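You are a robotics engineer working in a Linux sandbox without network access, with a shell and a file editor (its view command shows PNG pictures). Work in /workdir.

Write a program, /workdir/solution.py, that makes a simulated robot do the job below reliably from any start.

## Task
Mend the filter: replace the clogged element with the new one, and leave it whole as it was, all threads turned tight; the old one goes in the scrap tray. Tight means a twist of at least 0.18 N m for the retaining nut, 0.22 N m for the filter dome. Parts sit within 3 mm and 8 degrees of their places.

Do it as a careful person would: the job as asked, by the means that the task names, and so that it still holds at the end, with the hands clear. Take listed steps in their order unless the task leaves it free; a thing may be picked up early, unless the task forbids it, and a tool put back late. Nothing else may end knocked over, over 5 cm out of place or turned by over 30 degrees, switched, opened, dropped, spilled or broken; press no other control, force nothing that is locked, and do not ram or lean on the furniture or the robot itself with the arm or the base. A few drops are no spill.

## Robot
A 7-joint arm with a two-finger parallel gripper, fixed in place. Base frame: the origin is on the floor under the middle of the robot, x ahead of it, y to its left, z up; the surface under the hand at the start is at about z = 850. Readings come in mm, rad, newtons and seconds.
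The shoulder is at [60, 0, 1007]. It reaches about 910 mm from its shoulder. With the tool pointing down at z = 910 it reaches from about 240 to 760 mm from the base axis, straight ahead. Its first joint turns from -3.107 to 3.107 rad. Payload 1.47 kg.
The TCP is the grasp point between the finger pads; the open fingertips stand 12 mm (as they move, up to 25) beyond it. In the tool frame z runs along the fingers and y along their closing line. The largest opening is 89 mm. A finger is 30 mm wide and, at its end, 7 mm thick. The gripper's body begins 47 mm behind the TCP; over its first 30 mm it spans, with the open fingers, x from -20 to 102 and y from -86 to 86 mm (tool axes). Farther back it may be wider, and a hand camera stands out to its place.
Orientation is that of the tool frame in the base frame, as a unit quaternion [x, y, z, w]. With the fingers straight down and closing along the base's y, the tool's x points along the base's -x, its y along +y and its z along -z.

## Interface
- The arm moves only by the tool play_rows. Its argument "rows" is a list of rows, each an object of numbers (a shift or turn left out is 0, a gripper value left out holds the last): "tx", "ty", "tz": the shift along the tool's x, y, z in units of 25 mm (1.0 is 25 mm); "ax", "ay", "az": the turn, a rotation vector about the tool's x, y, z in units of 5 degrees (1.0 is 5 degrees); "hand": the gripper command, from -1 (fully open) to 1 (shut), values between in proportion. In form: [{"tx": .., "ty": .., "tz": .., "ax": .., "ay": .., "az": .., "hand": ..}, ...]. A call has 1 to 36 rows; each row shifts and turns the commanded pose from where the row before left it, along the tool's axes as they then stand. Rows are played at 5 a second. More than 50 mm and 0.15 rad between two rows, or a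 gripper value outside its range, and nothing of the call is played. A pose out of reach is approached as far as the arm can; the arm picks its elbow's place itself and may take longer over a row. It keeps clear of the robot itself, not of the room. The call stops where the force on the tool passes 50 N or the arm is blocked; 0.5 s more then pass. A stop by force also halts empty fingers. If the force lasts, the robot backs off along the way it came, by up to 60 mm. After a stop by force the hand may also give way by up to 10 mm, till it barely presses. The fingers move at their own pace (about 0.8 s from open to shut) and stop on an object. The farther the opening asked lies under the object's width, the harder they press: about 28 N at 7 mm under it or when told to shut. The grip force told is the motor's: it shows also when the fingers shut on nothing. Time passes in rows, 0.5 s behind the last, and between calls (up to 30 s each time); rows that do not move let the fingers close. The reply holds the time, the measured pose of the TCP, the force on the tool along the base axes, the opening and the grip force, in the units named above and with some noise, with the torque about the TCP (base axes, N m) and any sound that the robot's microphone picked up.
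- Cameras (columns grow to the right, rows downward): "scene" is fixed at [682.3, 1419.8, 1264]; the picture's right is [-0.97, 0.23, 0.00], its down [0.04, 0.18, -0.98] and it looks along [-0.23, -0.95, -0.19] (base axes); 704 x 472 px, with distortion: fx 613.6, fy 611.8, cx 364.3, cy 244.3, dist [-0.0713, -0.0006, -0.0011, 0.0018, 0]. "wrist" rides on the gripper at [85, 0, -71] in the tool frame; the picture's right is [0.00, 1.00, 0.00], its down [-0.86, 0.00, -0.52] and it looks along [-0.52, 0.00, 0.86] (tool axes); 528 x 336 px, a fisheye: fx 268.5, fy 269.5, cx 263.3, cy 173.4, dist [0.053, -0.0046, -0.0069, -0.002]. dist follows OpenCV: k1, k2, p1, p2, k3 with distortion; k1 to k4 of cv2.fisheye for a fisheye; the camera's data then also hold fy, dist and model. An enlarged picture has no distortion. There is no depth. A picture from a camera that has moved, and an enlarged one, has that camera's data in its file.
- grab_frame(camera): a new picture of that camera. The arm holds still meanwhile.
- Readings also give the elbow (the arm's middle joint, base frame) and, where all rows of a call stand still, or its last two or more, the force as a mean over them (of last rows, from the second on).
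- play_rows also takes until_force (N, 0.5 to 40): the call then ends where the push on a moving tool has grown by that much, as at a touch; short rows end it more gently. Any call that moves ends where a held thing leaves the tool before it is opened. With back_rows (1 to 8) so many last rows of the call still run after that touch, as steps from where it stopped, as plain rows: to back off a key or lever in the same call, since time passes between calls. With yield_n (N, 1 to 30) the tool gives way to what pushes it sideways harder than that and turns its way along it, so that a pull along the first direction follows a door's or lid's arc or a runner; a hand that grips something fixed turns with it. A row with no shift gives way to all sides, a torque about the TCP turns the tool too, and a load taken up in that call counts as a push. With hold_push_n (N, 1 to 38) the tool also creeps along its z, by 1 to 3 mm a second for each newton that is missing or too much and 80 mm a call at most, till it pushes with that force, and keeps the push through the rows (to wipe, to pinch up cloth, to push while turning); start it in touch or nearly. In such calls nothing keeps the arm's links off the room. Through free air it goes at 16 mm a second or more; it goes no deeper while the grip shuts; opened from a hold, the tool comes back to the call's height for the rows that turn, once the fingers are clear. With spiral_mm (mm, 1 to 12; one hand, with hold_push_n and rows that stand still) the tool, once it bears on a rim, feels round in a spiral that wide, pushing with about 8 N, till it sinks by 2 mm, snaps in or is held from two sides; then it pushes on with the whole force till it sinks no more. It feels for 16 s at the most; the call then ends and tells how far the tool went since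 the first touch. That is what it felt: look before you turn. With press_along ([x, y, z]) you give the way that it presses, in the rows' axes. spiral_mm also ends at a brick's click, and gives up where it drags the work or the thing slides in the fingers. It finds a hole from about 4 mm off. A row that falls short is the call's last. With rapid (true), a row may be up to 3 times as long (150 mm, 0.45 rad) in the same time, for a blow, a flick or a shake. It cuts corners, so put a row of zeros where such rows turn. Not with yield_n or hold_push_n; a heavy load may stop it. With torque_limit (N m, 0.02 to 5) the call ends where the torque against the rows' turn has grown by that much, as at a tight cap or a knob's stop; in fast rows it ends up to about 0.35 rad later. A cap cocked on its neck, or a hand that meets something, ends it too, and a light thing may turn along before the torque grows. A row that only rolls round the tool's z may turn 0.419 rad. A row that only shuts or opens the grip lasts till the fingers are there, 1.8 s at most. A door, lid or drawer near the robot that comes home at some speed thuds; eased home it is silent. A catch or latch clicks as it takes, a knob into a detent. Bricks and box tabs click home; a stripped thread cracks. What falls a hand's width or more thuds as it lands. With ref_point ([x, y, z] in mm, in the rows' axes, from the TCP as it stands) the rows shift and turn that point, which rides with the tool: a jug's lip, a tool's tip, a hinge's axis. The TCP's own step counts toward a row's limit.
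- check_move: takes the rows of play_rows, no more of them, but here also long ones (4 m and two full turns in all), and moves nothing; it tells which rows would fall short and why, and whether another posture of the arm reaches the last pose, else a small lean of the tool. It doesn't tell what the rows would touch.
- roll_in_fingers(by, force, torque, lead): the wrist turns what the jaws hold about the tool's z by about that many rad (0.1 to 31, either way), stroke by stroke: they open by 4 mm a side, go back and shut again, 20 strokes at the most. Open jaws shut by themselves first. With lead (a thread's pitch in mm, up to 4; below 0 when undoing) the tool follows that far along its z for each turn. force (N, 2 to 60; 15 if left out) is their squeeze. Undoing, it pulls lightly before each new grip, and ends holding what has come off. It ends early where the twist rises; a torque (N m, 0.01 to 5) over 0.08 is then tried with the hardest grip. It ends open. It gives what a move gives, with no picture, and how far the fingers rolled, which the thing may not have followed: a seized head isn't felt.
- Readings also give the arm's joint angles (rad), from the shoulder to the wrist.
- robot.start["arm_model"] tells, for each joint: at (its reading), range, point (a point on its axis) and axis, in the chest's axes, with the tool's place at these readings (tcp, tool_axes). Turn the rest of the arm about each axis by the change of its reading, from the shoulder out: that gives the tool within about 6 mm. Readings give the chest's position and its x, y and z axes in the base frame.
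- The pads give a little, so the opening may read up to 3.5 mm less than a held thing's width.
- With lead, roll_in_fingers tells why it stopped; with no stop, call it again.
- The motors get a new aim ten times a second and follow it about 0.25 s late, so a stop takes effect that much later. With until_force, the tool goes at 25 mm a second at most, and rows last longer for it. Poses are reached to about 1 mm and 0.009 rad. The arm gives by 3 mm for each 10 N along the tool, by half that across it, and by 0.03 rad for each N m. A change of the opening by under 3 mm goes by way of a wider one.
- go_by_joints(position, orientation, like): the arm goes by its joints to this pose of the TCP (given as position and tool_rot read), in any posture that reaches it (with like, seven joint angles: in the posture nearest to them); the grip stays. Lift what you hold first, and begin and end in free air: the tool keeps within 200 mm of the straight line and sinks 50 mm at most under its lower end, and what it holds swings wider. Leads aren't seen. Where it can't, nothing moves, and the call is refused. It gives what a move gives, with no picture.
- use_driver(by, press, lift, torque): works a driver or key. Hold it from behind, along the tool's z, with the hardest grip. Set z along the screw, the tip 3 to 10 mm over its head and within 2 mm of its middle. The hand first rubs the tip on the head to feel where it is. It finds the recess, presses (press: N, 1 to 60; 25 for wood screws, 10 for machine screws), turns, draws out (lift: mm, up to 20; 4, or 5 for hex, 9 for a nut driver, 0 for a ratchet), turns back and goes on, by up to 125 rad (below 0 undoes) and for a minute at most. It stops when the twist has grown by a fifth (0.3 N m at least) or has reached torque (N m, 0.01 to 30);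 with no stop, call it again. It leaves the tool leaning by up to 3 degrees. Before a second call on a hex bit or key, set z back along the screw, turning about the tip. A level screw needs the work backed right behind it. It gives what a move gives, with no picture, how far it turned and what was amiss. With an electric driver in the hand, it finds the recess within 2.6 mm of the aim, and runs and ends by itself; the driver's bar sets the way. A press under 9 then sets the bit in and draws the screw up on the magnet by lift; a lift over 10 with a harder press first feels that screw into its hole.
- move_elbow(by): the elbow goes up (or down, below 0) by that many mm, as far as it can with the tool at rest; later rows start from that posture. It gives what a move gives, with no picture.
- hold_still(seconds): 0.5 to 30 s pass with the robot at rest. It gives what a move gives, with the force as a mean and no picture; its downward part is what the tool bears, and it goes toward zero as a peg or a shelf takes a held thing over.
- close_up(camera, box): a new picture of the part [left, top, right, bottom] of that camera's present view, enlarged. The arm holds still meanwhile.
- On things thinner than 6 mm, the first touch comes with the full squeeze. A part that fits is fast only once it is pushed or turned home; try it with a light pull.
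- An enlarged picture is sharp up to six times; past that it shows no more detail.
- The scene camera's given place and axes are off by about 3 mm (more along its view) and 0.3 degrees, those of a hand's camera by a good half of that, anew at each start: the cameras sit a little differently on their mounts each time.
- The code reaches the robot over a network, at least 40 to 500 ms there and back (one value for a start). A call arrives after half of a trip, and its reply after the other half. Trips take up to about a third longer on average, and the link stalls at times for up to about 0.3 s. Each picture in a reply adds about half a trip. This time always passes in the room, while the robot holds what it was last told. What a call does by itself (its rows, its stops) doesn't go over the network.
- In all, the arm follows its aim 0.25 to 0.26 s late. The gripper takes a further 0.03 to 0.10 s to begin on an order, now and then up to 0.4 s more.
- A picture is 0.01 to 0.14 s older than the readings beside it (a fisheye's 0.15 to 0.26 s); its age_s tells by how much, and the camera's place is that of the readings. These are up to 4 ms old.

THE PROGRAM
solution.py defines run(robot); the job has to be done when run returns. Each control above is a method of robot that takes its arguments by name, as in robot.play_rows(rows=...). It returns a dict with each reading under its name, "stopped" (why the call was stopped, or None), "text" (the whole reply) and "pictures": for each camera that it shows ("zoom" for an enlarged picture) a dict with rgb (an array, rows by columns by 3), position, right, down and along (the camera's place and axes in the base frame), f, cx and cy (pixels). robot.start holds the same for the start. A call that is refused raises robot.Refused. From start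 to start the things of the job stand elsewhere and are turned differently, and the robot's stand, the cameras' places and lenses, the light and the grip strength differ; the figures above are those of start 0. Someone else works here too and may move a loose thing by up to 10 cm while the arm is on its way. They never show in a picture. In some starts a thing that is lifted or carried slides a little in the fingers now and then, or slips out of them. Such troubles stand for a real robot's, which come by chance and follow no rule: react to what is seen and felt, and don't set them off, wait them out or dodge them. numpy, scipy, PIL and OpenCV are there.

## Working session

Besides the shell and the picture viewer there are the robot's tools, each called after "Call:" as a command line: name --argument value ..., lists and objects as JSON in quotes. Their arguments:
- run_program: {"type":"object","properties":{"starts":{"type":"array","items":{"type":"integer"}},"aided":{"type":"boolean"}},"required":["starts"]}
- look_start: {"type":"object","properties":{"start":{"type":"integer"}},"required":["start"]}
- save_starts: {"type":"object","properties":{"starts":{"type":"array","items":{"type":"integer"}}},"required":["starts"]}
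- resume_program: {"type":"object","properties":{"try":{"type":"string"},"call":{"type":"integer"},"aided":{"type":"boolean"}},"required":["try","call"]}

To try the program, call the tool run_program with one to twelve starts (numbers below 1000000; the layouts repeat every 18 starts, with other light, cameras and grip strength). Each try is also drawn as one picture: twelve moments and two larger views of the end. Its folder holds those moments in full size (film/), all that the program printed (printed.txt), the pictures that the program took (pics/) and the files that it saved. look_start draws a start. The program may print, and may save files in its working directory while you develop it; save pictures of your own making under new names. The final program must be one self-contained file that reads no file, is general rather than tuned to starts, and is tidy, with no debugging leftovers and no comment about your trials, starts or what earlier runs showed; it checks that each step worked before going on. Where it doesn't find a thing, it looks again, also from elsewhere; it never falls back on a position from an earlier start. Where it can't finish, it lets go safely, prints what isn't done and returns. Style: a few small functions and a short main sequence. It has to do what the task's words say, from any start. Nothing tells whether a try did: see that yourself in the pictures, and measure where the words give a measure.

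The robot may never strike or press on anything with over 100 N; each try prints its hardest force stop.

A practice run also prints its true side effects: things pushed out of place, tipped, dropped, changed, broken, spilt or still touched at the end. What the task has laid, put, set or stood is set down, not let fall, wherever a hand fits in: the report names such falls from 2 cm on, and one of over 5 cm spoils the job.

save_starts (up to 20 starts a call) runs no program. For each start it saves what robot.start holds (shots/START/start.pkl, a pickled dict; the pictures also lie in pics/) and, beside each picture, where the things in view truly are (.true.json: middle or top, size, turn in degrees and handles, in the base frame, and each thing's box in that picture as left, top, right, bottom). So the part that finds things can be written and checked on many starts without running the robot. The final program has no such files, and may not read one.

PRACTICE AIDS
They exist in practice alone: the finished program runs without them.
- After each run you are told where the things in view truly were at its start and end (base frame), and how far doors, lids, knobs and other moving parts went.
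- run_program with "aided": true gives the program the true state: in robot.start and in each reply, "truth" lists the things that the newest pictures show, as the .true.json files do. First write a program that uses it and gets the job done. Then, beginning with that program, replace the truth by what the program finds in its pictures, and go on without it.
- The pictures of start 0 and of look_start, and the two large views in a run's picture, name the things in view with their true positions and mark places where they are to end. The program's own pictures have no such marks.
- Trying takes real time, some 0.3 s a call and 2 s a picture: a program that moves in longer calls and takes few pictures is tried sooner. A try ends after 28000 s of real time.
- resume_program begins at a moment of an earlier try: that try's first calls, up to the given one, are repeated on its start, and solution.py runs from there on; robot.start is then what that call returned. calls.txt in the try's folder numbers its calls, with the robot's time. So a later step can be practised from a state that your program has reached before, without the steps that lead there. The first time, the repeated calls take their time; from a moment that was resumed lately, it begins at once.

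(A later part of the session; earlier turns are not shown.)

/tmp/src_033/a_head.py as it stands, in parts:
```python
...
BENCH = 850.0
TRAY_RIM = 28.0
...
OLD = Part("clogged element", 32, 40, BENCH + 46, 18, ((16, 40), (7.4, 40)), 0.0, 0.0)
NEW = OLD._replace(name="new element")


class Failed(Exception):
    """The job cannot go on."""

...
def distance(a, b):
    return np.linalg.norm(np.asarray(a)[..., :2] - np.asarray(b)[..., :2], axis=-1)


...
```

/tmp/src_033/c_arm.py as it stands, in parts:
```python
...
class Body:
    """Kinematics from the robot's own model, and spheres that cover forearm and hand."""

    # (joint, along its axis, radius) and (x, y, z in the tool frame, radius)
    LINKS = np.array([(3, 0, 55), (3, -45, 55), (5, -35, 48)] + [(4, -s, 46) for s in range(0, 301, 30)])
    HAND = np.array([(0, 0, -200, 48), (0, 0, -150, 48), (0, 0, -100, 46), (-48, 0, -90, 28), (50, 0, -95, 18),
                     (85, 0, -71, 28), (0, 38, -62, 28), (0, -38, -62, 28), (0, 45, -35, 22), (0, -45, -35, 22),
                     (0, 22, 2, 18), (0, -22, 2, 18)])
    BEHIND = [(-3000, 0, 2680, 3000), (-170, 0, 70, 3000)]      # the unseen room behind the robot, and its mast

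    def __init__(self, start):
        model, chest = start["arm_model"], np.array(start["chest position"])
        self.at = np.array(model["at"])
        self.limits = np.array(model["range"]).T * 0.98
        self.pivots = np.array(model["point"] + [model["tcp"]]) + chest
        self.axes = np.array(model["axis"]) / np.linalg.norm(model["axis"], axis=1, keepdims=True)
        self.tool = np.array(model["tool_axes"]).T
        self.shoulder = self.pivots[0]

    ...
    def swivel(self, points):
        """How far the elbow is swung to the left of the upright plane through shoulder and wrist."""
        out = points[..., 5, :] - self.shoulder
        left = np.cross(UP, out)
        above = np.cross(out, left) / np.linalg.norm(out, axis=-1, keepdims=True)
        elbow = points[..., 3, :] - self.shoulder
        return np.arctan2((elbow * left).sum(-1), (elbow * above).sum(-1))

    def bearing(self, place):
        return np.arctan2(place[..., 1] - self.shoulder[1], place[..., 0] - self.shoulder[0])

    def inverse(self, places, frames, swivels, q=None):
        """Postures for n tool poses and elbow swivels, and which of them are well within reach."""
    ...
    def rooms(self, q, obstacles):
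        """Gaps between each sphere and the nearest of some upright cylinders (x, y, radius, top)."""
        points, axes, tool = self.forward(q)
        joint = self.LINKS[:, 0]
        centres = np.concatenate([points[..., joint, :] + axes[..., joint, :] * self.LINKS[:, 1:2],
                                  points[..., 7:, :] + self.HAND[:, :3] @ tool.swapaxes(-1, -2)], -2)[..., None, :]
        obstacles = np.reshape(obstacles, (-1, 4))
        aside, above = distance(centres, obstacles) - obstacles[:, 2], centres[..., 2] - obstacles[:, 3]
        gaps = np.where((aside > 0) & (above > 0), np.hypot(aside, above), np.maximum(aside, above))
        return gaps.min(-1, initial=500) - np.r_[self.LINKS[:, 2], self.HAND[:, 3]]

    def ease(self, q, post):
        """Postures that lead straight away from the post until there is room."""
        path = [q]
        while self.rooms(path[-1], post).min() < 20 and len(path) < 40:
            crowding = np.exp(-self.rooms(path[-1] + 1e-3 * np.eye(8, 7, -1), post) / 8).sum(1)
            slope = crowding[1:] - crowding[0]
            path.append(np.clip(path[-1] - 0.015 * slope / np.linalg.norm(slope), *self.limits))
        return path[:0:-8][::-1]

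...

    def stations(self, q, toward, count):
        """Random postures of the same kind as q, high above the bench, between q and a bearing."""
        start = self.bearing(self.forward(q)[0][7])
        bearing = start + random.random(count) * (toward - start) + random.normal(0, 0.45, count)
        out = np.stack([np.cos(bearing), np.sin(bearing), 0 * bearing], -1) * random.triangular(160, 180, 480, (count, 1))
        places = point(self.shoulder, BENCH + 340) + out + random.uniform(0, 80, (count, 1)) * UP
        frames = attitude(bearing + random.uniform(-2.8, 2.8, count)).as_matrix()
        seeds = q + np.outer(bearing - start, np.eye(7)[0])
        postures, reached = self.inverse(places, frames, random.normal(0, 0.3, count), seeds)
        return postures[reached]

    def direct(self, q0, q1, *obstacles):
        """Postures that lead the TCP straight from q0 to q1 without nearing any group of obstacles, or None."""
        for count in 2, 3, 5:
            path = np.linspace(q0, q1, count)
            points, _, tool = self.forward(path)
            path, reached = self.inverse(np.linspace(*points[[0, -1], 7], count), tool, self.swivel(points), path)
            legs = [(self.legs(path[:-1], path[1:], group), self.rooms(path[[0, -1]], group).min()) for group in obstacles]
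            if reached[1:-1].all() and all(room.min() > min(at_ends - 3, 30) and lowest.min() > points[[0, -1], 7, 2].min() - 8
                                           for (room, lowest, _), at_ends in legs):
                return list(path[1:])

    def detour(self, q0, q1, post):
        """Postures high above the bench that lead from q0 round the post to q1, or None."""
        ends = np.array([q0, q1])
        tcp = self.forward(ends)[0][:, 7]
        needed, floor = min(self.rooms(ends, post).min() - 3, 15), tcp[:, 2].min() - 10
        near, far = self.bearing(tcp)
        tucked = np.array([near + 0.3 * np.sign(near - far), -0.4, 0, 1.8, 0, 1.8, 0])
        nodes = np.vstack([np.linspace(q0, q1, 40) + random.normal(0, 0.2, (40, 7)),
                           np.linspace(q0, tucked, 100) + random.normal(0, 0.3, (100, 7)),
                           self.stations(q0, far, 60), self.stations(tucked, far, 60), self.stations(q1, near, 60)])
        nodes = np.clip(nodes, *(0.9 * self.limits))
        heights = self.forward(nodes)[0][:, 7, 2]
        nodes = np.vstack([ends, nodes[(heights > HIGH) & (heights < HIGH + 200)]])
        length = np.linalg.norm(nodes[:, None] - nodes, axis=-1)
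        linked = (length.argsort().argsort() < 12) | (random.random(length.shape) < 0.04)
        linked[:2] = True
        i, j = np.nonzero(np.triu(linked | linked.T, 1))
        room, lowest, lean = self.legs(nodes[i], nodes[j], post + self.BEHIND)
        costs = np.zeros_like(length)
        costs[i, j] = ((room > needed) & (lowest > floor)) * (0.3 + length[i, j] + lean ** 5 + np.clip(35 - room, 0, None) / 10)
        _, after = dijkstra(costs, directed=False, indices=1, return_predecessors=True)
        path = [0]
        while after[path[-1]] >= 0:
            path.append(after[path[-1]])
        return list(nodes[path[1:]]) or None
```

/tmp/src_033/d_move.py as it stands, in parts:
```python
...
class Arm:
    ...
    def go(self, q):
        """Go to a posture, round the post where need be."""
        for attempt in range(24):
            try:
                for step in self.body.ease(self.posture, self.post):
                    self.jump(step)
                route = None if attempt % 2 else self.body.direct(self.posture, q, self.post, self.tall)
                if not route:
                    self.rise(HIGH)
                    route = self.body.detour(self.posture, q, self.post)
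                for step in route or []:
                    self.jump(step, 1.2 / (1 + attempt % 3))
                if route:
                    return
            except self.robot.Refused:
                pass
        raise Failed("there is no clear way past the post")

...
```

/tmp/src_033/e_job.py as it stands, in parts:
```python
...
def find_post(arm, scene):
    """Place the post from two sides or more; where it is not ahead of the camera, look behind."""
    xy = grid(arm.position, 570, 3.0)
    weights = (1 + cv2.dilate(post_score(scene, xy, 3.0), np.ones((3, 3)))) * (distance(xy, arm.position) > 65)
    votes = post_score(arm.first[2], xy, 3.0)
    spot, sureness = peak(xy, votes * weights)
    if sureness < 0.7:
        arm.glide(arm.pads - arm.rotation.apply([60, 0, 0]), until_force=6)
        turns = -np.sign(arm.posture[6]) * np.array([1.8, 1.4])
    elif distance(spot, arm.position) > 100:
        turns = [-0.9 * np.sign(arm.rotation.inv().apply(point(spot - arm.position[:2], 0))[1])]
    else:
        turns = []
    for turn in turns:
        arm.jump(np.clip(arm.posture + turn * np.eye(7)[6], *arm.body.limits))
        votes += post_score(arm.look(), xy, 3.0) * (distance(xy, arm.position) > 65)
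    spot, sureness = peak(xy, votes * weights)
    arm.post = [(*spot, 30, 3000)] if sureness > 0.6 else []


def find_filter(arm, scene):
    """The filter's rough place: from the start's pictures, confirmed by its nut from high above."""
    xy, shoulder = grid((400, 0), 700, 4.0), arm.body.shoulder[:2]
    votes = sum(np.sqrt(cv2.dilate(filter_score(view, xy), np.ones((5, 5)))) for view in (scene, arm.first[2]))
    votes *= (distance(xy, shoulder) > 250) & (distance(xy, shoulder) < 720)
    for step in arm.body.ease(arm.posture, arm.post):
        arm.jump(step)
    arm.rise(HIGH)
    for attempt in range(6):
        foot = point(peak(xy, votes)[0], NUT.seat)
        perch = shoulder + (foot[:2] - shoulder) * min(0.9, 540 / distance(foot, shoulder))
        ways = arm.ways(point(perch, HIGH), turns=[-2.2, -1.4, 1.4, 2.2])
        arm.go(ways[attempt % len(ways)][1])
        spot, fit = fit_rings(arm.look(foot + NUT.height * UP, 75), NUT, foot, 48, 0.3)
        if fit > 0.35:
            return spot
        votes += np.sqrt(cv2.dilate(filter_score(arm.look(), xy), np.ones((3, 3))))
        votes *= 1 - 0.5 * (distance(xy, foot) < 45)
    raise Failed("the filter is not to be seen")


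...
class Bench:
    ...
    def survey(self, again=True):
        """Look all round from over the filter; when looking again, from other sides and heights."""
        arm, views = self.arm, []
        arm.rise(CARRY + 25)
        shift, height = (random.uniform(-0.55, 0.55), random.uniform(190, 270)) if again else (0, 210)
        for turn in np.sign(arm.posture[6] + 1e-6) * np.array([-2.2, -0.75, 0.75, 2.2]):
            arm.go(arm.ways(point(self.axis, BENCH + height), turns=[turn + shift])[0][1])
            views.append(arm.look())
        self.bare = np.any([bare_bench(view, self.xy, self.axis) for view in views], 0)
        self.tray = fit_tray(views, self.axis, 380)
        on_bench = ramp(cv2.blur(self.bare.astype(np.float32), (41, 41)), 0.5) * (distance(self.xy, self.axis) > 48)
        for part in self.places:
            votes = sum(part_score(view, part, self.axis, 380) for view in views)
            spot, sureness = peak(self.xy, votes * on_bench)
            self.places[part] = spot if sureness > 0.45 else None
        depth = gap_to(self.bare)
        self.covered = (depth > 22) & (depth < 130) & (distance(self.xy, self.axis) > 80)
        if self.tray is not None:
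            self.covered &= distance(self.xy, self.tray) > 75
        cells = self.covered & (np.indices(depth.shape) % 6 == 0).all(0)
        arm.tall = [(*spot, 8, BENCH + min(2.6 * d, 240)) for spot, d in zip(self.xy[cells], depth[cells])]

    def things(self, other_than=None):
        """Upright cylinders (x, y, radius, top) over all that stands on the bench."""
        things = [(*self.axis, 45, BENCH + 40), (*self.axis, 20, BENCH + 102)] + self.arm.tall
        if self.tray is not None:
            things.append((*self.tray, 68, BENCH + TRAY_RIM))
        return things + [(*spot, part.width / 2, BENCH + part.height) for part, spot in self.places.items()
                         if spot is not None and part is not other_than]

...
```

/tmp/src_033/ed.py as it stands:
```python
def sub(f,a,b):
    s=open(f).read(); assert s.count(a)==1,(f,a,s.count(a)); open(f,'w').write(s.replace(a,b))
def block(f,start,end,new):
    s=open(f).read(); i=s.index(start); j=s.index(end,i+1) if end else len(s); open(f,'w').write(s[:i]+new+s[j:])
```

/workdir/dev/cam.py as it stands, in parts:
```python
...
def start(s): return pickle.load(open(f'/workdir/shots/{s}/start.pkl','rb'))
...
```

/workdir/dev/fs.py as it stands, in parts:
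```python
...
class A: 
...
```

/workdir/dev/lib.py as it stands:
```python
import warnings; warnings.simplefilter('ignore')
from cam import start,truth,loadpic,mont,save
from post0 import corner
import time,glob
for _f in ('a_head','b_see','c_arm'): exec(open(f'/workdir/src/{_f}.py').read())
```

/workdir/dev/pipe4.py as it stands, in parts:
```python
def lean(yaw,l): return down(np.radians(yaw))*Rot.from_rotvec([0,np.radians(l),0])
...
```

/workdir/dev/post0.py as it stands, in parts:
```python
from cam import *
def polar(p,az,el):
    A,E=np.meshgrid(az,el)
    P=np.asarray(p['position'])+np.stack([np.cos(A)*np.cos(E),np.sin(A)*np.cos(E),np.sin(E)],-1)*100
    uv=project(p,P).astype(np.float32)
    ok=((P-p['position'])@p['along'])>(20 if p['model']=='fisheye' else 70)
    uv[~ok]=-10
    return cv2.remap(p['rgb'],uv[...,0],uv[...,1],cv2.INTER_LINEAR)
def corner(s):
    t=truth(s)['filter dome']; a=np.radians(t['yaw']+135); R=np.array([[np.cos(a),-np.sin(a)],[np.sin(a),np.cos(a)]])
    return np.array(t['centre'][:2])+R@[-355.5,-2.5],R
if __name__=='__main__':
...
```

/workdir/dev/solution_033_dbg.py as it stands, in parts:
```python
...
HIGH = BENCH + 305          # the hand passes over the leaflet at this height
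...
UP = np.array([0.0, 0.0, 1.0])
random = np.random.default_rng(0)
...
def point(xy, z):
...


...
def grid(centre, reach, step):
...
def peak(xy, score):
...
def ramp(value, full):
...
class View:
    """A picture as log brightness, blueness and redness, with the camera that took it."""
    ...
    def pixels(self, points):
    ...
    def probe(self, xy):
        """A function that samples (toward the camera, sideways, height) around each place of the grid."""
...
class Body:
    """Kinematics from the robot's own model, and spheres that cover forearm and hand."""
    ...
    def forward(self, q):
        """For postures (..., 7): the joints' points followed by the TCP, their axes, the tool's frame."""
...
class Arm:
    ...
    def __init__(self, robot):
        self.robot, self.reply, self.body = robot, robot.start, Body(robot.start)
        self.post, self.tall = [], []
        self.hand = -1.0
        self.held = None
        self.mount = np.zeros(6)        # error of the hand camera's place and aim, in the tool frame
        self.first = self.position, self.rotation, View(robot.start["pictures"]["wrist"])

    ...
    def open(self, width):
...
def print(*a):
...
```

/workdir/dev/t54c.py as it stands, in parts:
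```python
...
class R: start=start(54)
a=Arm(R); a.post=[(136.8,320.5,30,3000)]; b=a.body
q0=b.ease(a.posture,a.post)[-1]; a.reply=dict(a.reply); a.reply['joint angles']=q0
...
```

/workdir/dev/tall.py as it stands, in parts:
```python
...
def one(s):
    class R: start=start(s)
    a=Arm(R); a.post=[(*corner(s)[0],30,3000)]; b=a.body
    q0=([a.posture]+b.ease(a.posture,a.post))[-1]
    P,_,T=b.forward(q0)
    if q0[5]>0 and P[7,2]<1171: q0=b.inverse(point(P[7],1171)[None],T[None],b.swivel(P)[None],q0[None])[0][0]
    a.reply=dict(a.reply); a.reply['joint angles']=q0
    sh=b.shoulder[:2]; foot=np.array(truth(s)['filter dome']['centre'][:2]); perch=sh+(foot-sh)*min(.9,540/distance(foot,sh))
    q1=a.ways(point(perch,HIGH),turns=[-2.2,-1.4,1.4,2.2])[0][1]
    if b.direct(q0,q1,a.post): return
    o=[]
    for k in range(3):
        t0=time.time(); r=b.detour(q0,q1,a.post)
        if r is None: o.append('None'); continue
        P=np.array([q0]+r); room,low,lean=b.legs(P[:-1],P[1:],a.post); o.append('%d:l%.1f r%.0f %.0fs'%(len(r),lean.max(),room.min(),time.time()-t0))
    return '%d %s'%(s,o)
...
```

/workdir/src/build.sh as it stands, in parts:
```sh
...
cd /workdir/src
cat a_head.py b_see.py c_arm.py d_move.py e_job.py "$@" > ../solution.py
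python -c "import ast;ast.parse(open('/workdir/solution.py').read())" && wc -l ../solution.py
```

```bash
cd /workdir; grep -v -E "== detour|TRUTH" runs/033_start88/log.txt | sed 's/it found no way there; nothing moved//; s/\(\.[0-9][0-9]\)[0-9]*/\1/g' | cut -c1-175 | sed 's/F\[.*j7/j7/' | grep -v "detour" | head -40; ls runs/033_start88/pics | head -8; ls runs/033_start88/film
```

```text
#1 play1  t1.8 [-22.2, 459.2, 1171.4] y-180 l[2 4] j7 -1.40 sw 0.00 room 445 
#2 go_b0  t7.1 [-22.7, 459.3, 1171.4] y129 l[3 1] j7 -0.49 sw 0.00 room 445 
#3 grab_frame
  -> find_post [[  79.8  438.2   30.  3000. ]]
#4 go_b0  t10.4 [-59.0, 448.8, 1182.4] y133 l[-1 27] j7 -0.49 sw -0.00 room 27 
#5 go_by_joints REFUSED  [-21.20, 209.15, 1262.49] like [ 1.76 -0.59  0.08  1.67  0.05  2.06  0.44] from [ 1.82  0.01  0.01  1.42 -0.01  1.69 -0.49]
#6 go_by_joints REFUSED  [-43.17, 237.13, 1229.65] like [ 1.68 -0.57  0.16  1.77  0.09  1.94  0.32] from [ 1.82  0.01  0.01  1.42 -0.01  1.69 -0.49]
#7 go_b0  t32.8 [-19.3, 349.8, 1211.6] y106 l[-14  15] j7 -0.08 sw 0.04 room 42 
#8 go_by_joints REFUSED  [6.50, 250.10, 1211.17] like [ 1.64 -0.6   0.08  1.86  0.05  1.89  0.34] from [ 1.7  -0.3   0.07  1.64  0.03  1.79 -0.08]
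#9 go_by_joints REFUSED  [74.20, 187.50, 1243.45] like [ 1.45 -0.76  0.1   1.84 -0.08  2.02  0.06] from [ 1.7  -0.3   0.07  1.64  0.03  1.79 -0.08]
#10 go_by_joints REFUSED  [-73.41, 269.64, 1221.90] like [ 1.71 -0.46  0.2   1.72  0.09  1.88  0.92] from [ 1.7  -0.3   0.07  1.64  0.03  1.79 -0.08]
#11 go_by_joints REFUSED  [33.88, 262.18, 1244.59] like [ 1.61 -0.52  0.03  1.7   0.02  1.96  0.1 ] from [ 1.7  -0.3   0.07  1.64  0.03  1.79 -0.08]
#12 go_by_joints REFUSED  [-45.54, 212.29, 1237.89] like [ 1.64 -0.41  0.21  1.59  0.11  2.21  0.03] from [ 1.7  -0.3   0.07  1.64  0.03  1.79 -0.08]
#13 go_by_joints REFUSED  [21.69, 186.77, 1251.64] like [ 1.7  -0.7   0.03  1.76  0.02  2.08  0.56] from [ 1.7  -0.3   0.07  1.64  0.03  1.79 -0.08]
#14 go_by_joints REFUSED  [17.45, 196.74, 1251.69] like [ 1.65 -0.67  0.05  1.75  0.04  2.06  0.3 ] from [ 1.7  -0.3   0.07  1.64  0.03  1.79 -0.08]
#15 go_by_joints REFUSED  [-75.90, 228.79, 1207.13] like [ 1.8  -0.59  0.17  1.85  0.1   1.87  0.53] from [ 1.7  -0.3   0.07  1.64  0.03  1.79 -0.08]
#16 go_by_joints REFUSED  [-23.57, 232.90, 1207.12] like [ 1.86 -0.63  0.03  1.89  0.02  1.89  0.31] from [ 1.7  -0.3   0.07  1.64  0.03  1.79 -0.08]
#17 go_by_joints REFUSED  [2.02, 269.98, 1236.71] like [ 1.68 -0.5   0.06  1.71  0.03  1.93  0.21] from [ 1.7  -0.3   0.07  1.64  0.03  1.79 -0.08]
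#18 go_by_joints REFUSED  [22.68, 183.86, 1222.98] like [ 1.34 -0.79  0.16  1.89  0.13  2.03  0.67] from [ 1.7  -0.3   0.07  1.64  0.03  1.79 -0.08]
#19 go_by_joints REFUSED  [26.72, 273.83, 1258.11] like [ 1.57 -0.45  0.07  1.6   0.03  2.   -0.01] from [ 1.7  -0.3   0.07  1.64  0.03  1.79 -0.08]
#20 go_by_joints REFUSED  [-56.05, 243.94, 1223.15] like [ 1.67 -0.55  0.19  1.77  0.11  1.91  0.33] from [ 1.7  -0.3   0.07  1.64  0.03  1.79 -0.08]
#21 go_by_joints REFUSED  [-4.53, 297.43, 1243.13] like [ 1.64 -0.4   0.09  1.61  0.04  1.93 -0.02] from [ 1.7  -0.3   0.07  1.64  0.03  1.79 -0.08]
#22 go_by_joints REFUSED  [33.76, 276.66, 1209.84] like [ 1.54 -0.57  0.15  1.85 -0.06  1.83 -0.07] from [ 1.7  -0.3   0.07  1.64  0.03  1.79 -0.08]
#23 go_by_joints REFUSED  [40.09, 272.97, 1220.61] like [ 1.65 -0.54  0.    1.79 -0.01  1.88 -0.06] from [ 1.7  -0.3   0.07  1.64  0.03  1.79 -0.08]
#24 go_by_joints REFUSED  [10.31, 250.98, 1233.50] like [ 1.3  -0.59  0.24  1.75  0.14  1.96  0.06] from [ 1.7  -0.3   0.07  1.64  0.03  1.79 -0.08]
#25 go_by_joints REFUSED  [40.50, 174.08, 1267.64] like [ 1.25 -0.72  0.15  1.7   0.12  2.15  0.07] from [ 1.7  -0.3   0.07  1.64  0.03  1.79 -0.08]
#26 go_by_joints REFUSED  [-22.07, 248.49, 1225.37] like [ 1.72 -0.56  0.09  1.78  0.05  1.92  1.05] from [ 1.7  -0.3   0.07  1.64  0.03  1.79 -0.08]
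#27 go_by_joints REFUSED  [24.99, 166.31, 1244.21] like [ 1.3  -0.79  0.16  1.81  0.13  2.11  0.36] from [ 1.7  -0.3   0.07  1.64  0.03  1.79 -0.08]
#28 go_b0  t204.3 [63.1, 186.2, 1217.7] y83 l[-5  3] j7 0.10 sw 0.02 room 110 
#29 go_b0  t206.0 [143.6, 314.6, 1219.3] y32 l[-6  0] j7 0.73 sw 0.03 room 43 
#30 go_b0  t207.6 [280.0, 410.2, 1170.8] y-18 l[ 2 -2] j7 1.40 sw -0.00 room 98 
#31 close_up
  -> fit_rings retaining nut foot [304. 456. 936.] d [ 4.5 39. ] fit 0.31
#32 grab_frame
#33 go_b0  t209.8 [243.6, 439.1, 1171.3] y-13 l[-2 -2] j7 1.41 sw -0.01 room 60 
#34 close_up
  -> fit_rings retaining nut foot [264. 488. 936.] d [35.4 15.9] fit 0.27
#35 grab_frame
#36 go_b0  t214.9 [200.4, 205.1, 1171.0] y136 l[2 6] j7 -1.40 sw 0.00 room 126 
#37 close_up
000_scene.json
000_scene.png
000_wrist.json
000_wrist.png
004_wrist.json
004_wrist.png
052_zoom.json
052_zoom.png
00_0s.png
01_33s.png
02_70s.png
03_108s.png
04_157s.png
05_206s.png
06_278s.png
07_349s.png
08_436s.png
09_541s.png
10_706s.png
11_866s.png
```

```bash
cd /workdir; python - <<'E'
import cv2,numpy as np,json
ims=[]
for f in ('runs/033_start88/film/02_70s.png','runs/033_start88/film/06_278s.png','shots/16/pics/000_scene.png','shots/40/pics/000_scene.png'):
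    a=cv2.imread(f); ims.append(cv2.resize(a,(600,400)))
cv2.imwrite('/tmp/m.png',np.vstack([np.hstack(ims[:2]),np.hstack(ims[2:])]))
E
```

```text
(no output)
```

View /tmp/m.png

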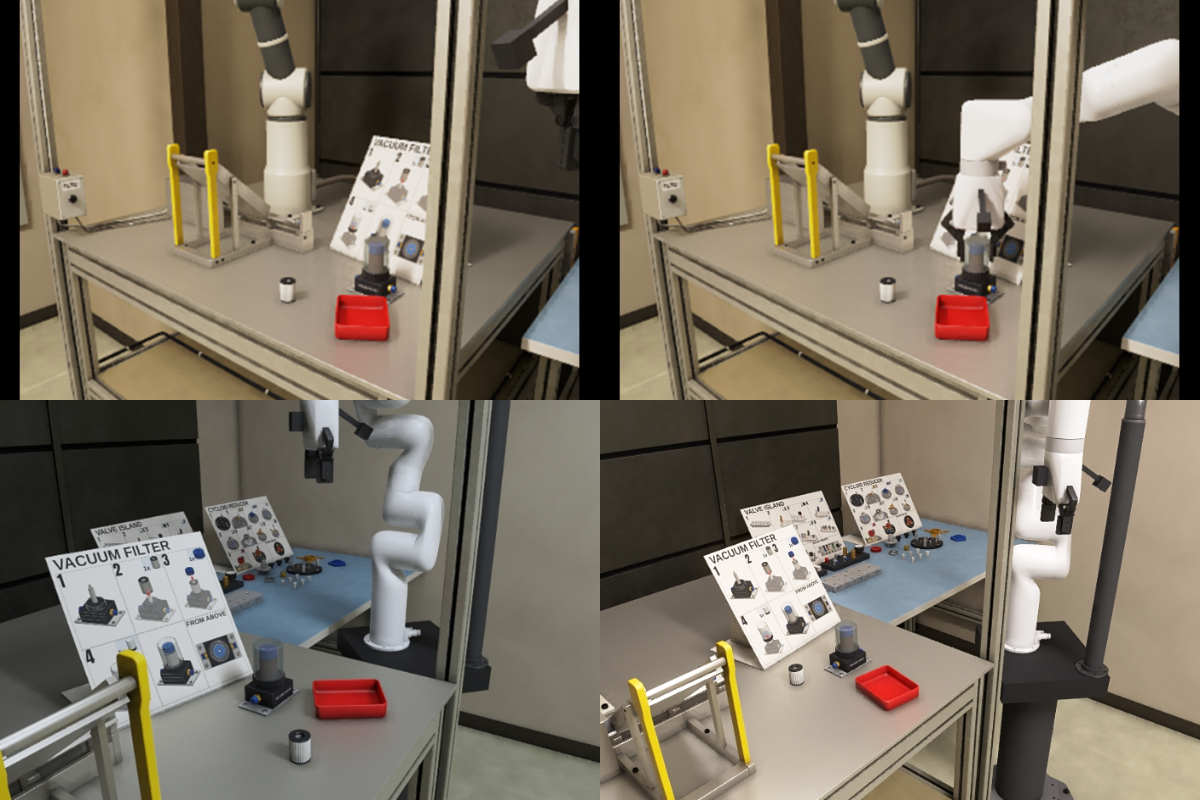

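```bash
cd /workdir/dev; cat > mast.py <<'E'
from lib import *
np.set_printoptions(precision=0,suppress=True,linewidth=200)
ims=[]
for s in range(0,72):
    v=View(start(s)['pictures']['scene'])
    uv=v.pixels(np.array([[-130,170,1480.],[-130,170,1000.]]))
    if 20<uv[0,0]<690 and uv[0,1]>15: 
        im=np.ascontiguousarray(start(s)['pictures']['scene']['rgb'][...,::-1])
        for p in ([-130,170,z] for z in range(800,1600,100)):
            u=v.pixels(np.array(p,float)); cv2.circle(im,(int(u[0]),int(u[1])),3,(0,255,0),-1)
        x=int(np.clip(uv[0,0]-130,0,704-260)); im=im[:400,x:x+260].copy(); cv2.putText(im,f'{s} {v.eye[:2].round()}',(3,390),0,0.5,(0,255,255),1); ims.append(im)
print(len(ims)); ims=ims[:10]
cv2.imwrite('/tmp/m.png',np.vstack([np.hstack(ims[:5]),np.hstack(ims[5:10])]) if len(ims)>=10 else np.hstack(ims[:5]))
E
python mast.py
```

```text
4
```

View /tmp/m.png

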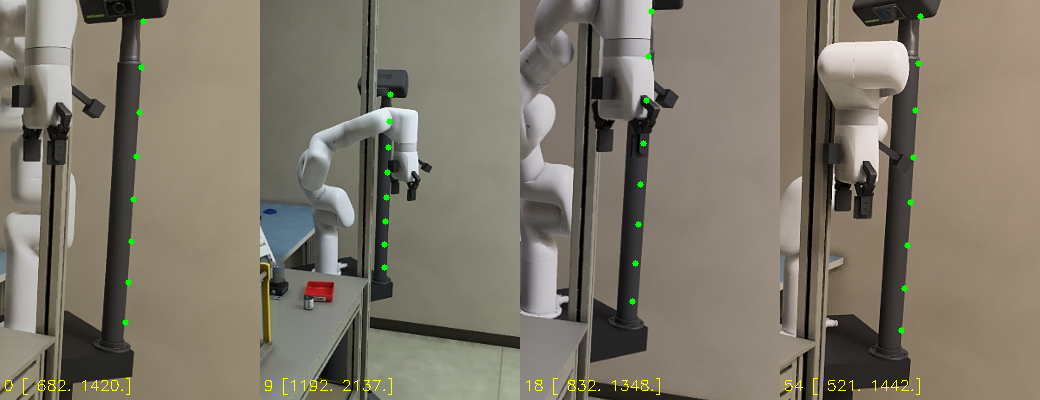

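```bash
cd /workdir/dev; cat > mast2.py <<'E'
from lib import *
np.set_printoptions(precision=1,suppress=True,linewidth=200)
xy=grid((-100,200),160,4.); tot=0; n=0
for s in range(72):
    v=View(start(s)['pictures']['scene']); at=v.probe(xy)
    L={k:at(*[(0,k,h) for h in range(-40,560,40)])[...,0] for k in (-34,-16,0,16,34)}
    sc=ramp(np.minimum(L[-34],L[34])-np.maximum(np.maximum(L[-16],L[16]),L[0]),0.4).mean(0)
    if sc.max()>0.3: n+=1; tot=tot+sc
print(n,peak(xy,tot)); cv2.imwrite('/tmp/m.png',cv2.resize((tot/tot.max()*255).astype(np.uint8),None,fx=3,fy=3))
m=tot>0.85*tot.max(); print(xy[m].min(0),xy[m].max(0))
p=peak(xy,tot)[0]
# head outline in mm about the mast
for s,pts in ((9,[(358,70),(407,72),(407,97),(358,97)]),(0,[(80,10),(147,17),(100,22)]),(54,[(855-780,8),(940-780,10),(880-780,22)])):
    v=View(start(s)['pictures']['scene']); uv=v.pixels(np.array([-130,170,1480.])); x0=int(np.clip(uv[0]-130,0,444))
    f=(v.eye[:2]-p); f/=np.linalg.norm(f); sd=f[::-1]*[-1,1]
    G=grid((0,1500),250,2.); P=np.dstack([p+G[...,:1]*sd,G[...,1]]); U=v.pixels(P)
    print(s,f,[G.reshape(-1,2)[np.linalg.norm(U-[u%260 +x0 if s!=9 else u-260+x0,w],axis=-1).argmin()] for u,w in pts])
E
python mast2.py; python - <<'E'
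import sys; sys.path.insert(0,'/workdir/dev')
from lib import *
np.set_printoptions(precision=0,suppress=True,linewidth=200)
b=Body(start(16)); print(b.forward(np.array([1.64,-0.4,0.09,1.61,0.04,1.93,0]))[0])
E
```

```text
62 (array([-100.,  172.]), np.float32(37.09081))
[-112.  152.] [-84. 200.]
9 [0.5 0.8] [array([-100., 1590.]), array([  80., 1584.]), array([  84., 1494.]), array([ -98., 1492.])]
0 [0.5 0.8] [array([-114., 1526.]), array([  30., 1506.]), array([ -70., 1498.])]
54 [0.4 0.9] [array([-110., 1520.]), array([  64., 1508.]), array([ -56., 1488.])]
[[  60.    0. 1007.]
 [  60.    0. 1007.]
 [  68. -114. 1277.]
 [  60.  -66. 1297.]
 [   9.  223. 1490.]
 [   9.  223. 1490.]
 [  -4.  298. 1393.]
 [  -4.  298. 1243.]]
```

```bash
cd /workdir/src; cat > /tmp/e.py <<'E'
from ed import *
sub('a_head.py','''NEW = OLD._replace(name="new element")
''','''NEW = OLD._replace(name="new element")

# an obstacle, as an upright cylinder
Pillar = namedtuple("Pillar", "x y radius top bottom", defaults=(3000, 0))
''')
f='c_arm.py'
block(f,'    BEHIND =','\n    def __init__','''    # the robot's mast and its head, and the unseen room behind it
    STAND = [Pillar(-100, 172, 30), Pillar(-90, 177, 105, 1600, 1480), Pillar(-3000, 0, 2680)]
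''')
block(f,'''        obstacles = np.reshape(obstacles''','''        gaps =''','''        obstacles = np.reshape(obstacles, (-1, 5))
        aside = distance(centres, obstacles) - obstacles[:, 2]
        above = np.maximum(centres[..., 2] - obstacles[:, 3], obstacles[:, 4] - centres[..., 2])
''')
sub(f,'the nearest of some upright cylinders (x, y, radius, top).','the nearest of some pillars.')
sub(f,'post + self.BEHIND)','post + self.STAND)')
f='e_job.py'
sub(f,'[(*spot, 30, 3000)]','[Pillar(*spot, 30)]')
sub(f,'[(*spot, 8, BENCH + min','[Pillar(*spot, 8, BENCH + min')
sub(f,'"""Upright cylinders (x, y, radius, top) over all','"""Pillars over all')
sub(f,'[(*self.axis, 45, BENCH + 40), (*self.axis, 20, BENCH + 102)]','[Pillar(*self.axis, 45, BENCH + 40), Pillar(*self.axis, 20, BENCH + 102)]')
sub(f,'append((*self.tray, 68, BENCH + TRAY_RIM))','append(Pillar(*self.tray, 68, BENCH + TRAY_RIM))')
sub(f,'[(*spot, part.width / 2,','[Pillar(*spot, part.width / 2,')
E
PYTHONPATH=. python /tmp/e.py; cd ../dev; sed -i 's/(\*corner(s)\[0\],30,3000)/Pillar(*corner(s)[0],30)/; s/(136.8,320.5,30,3000)/Pillar(136.8,320.5,30)/' t54*.py tall.py fs.py; cat > ref.py <<'E'
from lib import *
import re
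np.set_printoptions(precision=0,suppress=True,linewidth=200)
b=Body(start(16)); A=set(); R=[]
for f in sorted(glob.glob('../runs/0[23]*/log.txt')):
    for l in open(f):
        m=re.search(r'REFUSED.*like \[(.*?)\] from \[(.*?)\]',l)
        if m:
            q1,q0=(np.array(x.split(),float) for x in m.groups()); A.add(tuple(q0))
            Q=np.linspace(q0,q1,10); R.append([b.rooms(Q,[p]).min() for p in b.STAND[:2]]+[int(f.split('start')[1].split('/')[0])])
R=np.array(R); print('refused: min of both',np.sort(R[:,:2].min(1))); print(R[R[:,:2].min(1)>15])
print('accepted',[np.array([b.rooms(np.array(q),[p]).min() for p in b.STAND[:2]]) for q in A])
print('starts',np.sort([min(b.rooms(np.array(start(s)['joint angles']),[p]).min() for p in b.STAND[:2]) for s in range(72)])[:12])
E
python ref.py
```

```text
refused: min of both [-79. -67. -65. -65. -64. -63. -63. -61. -60. -59. -57. -57. -54. -54. -52. -51. -51. -49. -49. -49. -48. -47. -47. -46. -45. -45. -45. -45. -45. -44. -44. -44. -44. -39. -39. -39. -38. -38. -38.
 -36. -36. -36. -35. -35. -34. -33. -31. -31. -28. -26. -25. -25. -23. -20. -19. -19. -18. -18. -18. -18. -16. -12. -10.  -7.  -6.   0.   1.  10.]
[]
accepted [array([56., 77.]), array([131.,  70.]), array([-7., 99.]), array([-38., -10.]), array([35., 27.]), array([ 39., -14.]), array([ 46., -12.]), array([19., 51.]), array([46., 16.])]
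starts [10. 22. 33. 34. 37. 45. 49. 51. 52. 56. 61. 69.]
```

```bash
cd /workdir/src; cat > /tmp/e.py <<'E'
from ed import *
f='c_arm.py'
block(f,'    def ease(self','    def stations','''    def ease(self, q, obstacles):
        """Postures that lead straight away from the obstacles until there is room."""
        path = [q]
        while self.rooms(path[-1], obstacles).min() < 20 and len(path) < 40:
            crowding = np.exp(-self.rooms(path[-1] + 1e-3 * np.eye(8, 7, -1), obstacles) / 8).sum(1)
            slope = crowding[1:] - crowding[0]
            path.append(np.clip(path[-1] - 0.015 * slope / np.linalg.norm(slope), *self.limits))
        return path[:0:-8][::-1]

    def legs(self, starts, stops, ends, groups, wanted):
        """For straight moves in joint space on the way between two ends: the room to spare, and the most lean.

        Each group of obstacles is to get the wanted room, or what it has at the ends; the TCP is not to sink.
        """
        q = np.linspace(starts, stops, int(np.abs(stops - starts).max() / 0.12) + 8)
        points, _, tool = self.forward(q)
        spare = np.min([self.rooms(q, group).min((0, -1)) - min(self.rooms(ends, group).min() - 3, wanted)
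                        for group in [*groups, self.STAND]], 0)
        sinks = points[..., 7, 2].min(0) < self.forward(ends)[0][:, 7, 2].min() - 9
        return np.where(sinks, -1, spare), np.arccos(-tool[..., 2, 2].max(0) * 0.999)

''')
sub(f,'point(self.shoulder, BENCH + 340) + out + random.uniform(0, 80, (count, 1)) * UP','point(self.shoulder, HIGH) + out + random.triangular(5, 15, 120, (count, 1)) * UP')
block(f,'    def direct(self','    def detour','''    def direct(self, q0, q1, groups):
        """Postures that lead the TCP straight from q0 to q1, or None."""
        for count in 2, 3, 5:
            path = np.linspace(q0, q1, count)
            points, _, tool = self.forward(path)
            path, reached = self.inverse(np.linspace(*points[[0, -1], 7], count), tool, self.swivel(points), path)
            if reached[1:-1].all() and self.legs(path[:-1], path[1:], path[[0, -1]], groups, 30)[0].min() > 0:
                return list(path[1:])

''')
block(f,'''        tcp = self.forward(ends)''','''        tucked =''','''        near, far = self.bearing(self.forward(ends)[0][:, 7])
''')
block(f,'''        heights = self''','''        length =''','''        heights = self.forward(nodes)[0][:, 7, 2]
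        nodes = np.vstack([ends, nodes[(heights > HIGH) & (heights < HIGH + 200) & (self.rooms(nodes, post + self.STAND).min(1) > 15)]])
''')
block(f,'''        room, lowest, lean = self.legs(nodes''','''        _, after''','''        spare, lean = self.legs(nodes[i], nodes[j], ends, [post], 15)
        costs = np.zeros_like(length)
        costs[i, j] = (spare > 0) * (0.3 + length[i, j] + lean ** 5 + np.clip(20 - spare, 0, None) / 10)
''')
f='d_move.py'
sub(f,'self.body.ease(self.posture, self.post)','self.body.ease(self.posture, self.post + self.body.STAND)')
sub(f,'self.body.direct(self.posture, q, self.post, self.tall)','self.body.direct(self.posture, q, [self.post, self.tall])')
sub('e_job.py','arm.body.ease(arm.posture, arm.post)','arm.body.ease(arm.posture, arm.post + arm.body.STAND)')
E
PYTHONPATH=. python /tmp/e.py; sed -n '/def detour/,$p' c_arm.py; cat ../dev/post0.py | head -30
```

```text
    def detour(self, q0, q1, post):
        """Postures high above the bench that lead from q0 round the post to q1, or None."""
        ends = np.array([q0, q1])
        near, far = self.bearing(self.forward(ends)[0][:, 7])
        tucked = np.array([near + 0.3 * np.sign(near - far), -0.4, 0, 1.8, 0, 1.8, 0])
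        nodes = np.vstack([np.linspace(q0, q1, 40) + random.normal(0, 0.2, (40, 7)),
                           np.linspace(q0, tucked, 100) + random.normal(0, 0.3, (100, 7)),
                           self.stations(q0, far, 60), self.stations(tucked, far, 60), self.stations(q1, near, 60)])
        nodes = np.clip(nodes, *(0.9 * self.limits))
        heights = self.forward(nodes)[0][:, 7, 2]
        nodes = np.vstack([ends, nodes[(heights > HIGH) & (heights < HIGH + 200) & (self.rooms(nodes, post + self.STAND).min(1) > 15)]])
        length = np.linalg.norm(nodes[:, None] - nodes, axis=-1)
        linked = (length.argsort().argsort() < 12) | (random.random(length.shape) < 0.04)
        linked[:2] = True
        i, j = np.nonzero(np.triu(linked | linked.T, 1))
        spare, lean = self.legs(nodes[i], nodes[j], ends, [post], 15)
        costs = np.zeros_like(length)
        costs[i, j] = (spare > 0) * (0.3 + length[i, j] + lean ** 5 + np.clip(20 - spare, 0, None) / 10)
        _, after = dijkstra(costs, directed=False, indices=1, return_predecessors=True)
        path = [0]
        while after[path[-1]] >= 0:
            path.append(after[path[-1]])
        return list(nodes[path[1:]]) or None
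from cam import *
def polar(p,az,el):
    A,E=np.meshgrid(az,el)
    P=np.asarray(p['position'])+np.stack([np.cos(A)*np.cos(E),np.sin(A)*np.cos(E),np.sin(E)],-1)*100
    uv=project(p,P).astype(np.float32)
    ok=((P-p['position'])@p['along'])>(20 if p['model']=='fisheye' else 70)
    uv[~ok]=-10
    return cv2.remap(p['rgb'],uv[...,0],uv[...,1],cv2.INTER_LINEAR)
def corner(s):
    t=truth(s)['filter dome']; a=np.radians(t['yaw']+135); R=np.array([[np.cos(a),-np.sin(a)],[np.sin(a),np.cos(a)]])
    return np.array(t['centre'][:2])+R@[-355.5,-2.5],R
if __name__=='__main__':
    L=[]
    for s in [0,1,2,5,7,8,9,13,14,17,18,22,23,31,34,15]:
        p=start(s)['pictures']['wrist']; c,R=corner(s)
        im=polar(p,np.radians(np.arange(180,-180,-.5)),np.radians(np.arange(-10,-88,-.5)))
        d=c-p['position'][:2]; u=int((180-np.degrees(np.arctan2(d[1],d[0])))*2)
        cv2.line(im,(u,0),(u,15),(0,255,0),1); cv2.putText(im,f'{s} {np.hypot(*d):.0f}',(5,20),0,0.6,(255,255,0),1)
        L.append(im)
    save('o.png',mont(L,2))
```

Call:
save_starts --starts '[72,73,74,75,76,77,78,79,80,81,82,83,84,85,86,87,88,89,90,91]'

```text
shots/72: start.pkl, pics/000_scene.true.json, pics/000_wrist.true.json
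shots/73: start.pkl, pics/000_scene.true.json, pics/000_wrist.true.json
shots/74: start.pkl, pics/000_scene.true.json, pics/000_wrist.true.json
shots/75: start.pkl, pics/000_scene.true.json, pics/000_wrist.true.json
shots/76: start.pkl, pics/000_scene.true.json, pics/000_wrist.true.json
shots/77: start.pkl, pics/000_scene.true.json, pics/000_wrist.true.json
shots/78: start.pkl, pics/000_scene.true.json, pics/000_wrist.true.json
shots/79: start.pkl, pics/000_scene.true.json, pics/000_wrist.true.json
shots/80: start.pkl, pics/000_scene.true.json, pics/000_wrist.true.json
shots/81: start.pkl, pics/000_scene.true.json, pics/000_wrist.true.json
shots/82: start.pkl, pics/000_scene.true.json, pics/000_wrist.true.json
shots/83: start.pkl, pics/000_scene.true.json, pics/000_wrist.true.json
shots/84: start.pkl, pics/000_scene.true.json, pics/000_wrist.true.json
shots/85: start.pkl, pics/000_scene.true.json, pics/000_wrist.true.json
shots/86: start.pkl, pics/000_scene.true.json, pics/000_wrist.true.json
shots/87: start.pkl, pics/000_scene.true.json, pics/000_wrist.true.json
shots/88: start.pkl, pics/000_scene.true.json, pics/000_wrist.true.json
shots/89: start.pkl, pics/000_scene.true.json, pics/000_wrist.true.json
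shots/90: start.pkl, pics/000_scene.true.json, pics/000_wrist.true.json
shots/91: start.pkl, pics/000_scene.true.json, pics/000_wrist.true.json
```

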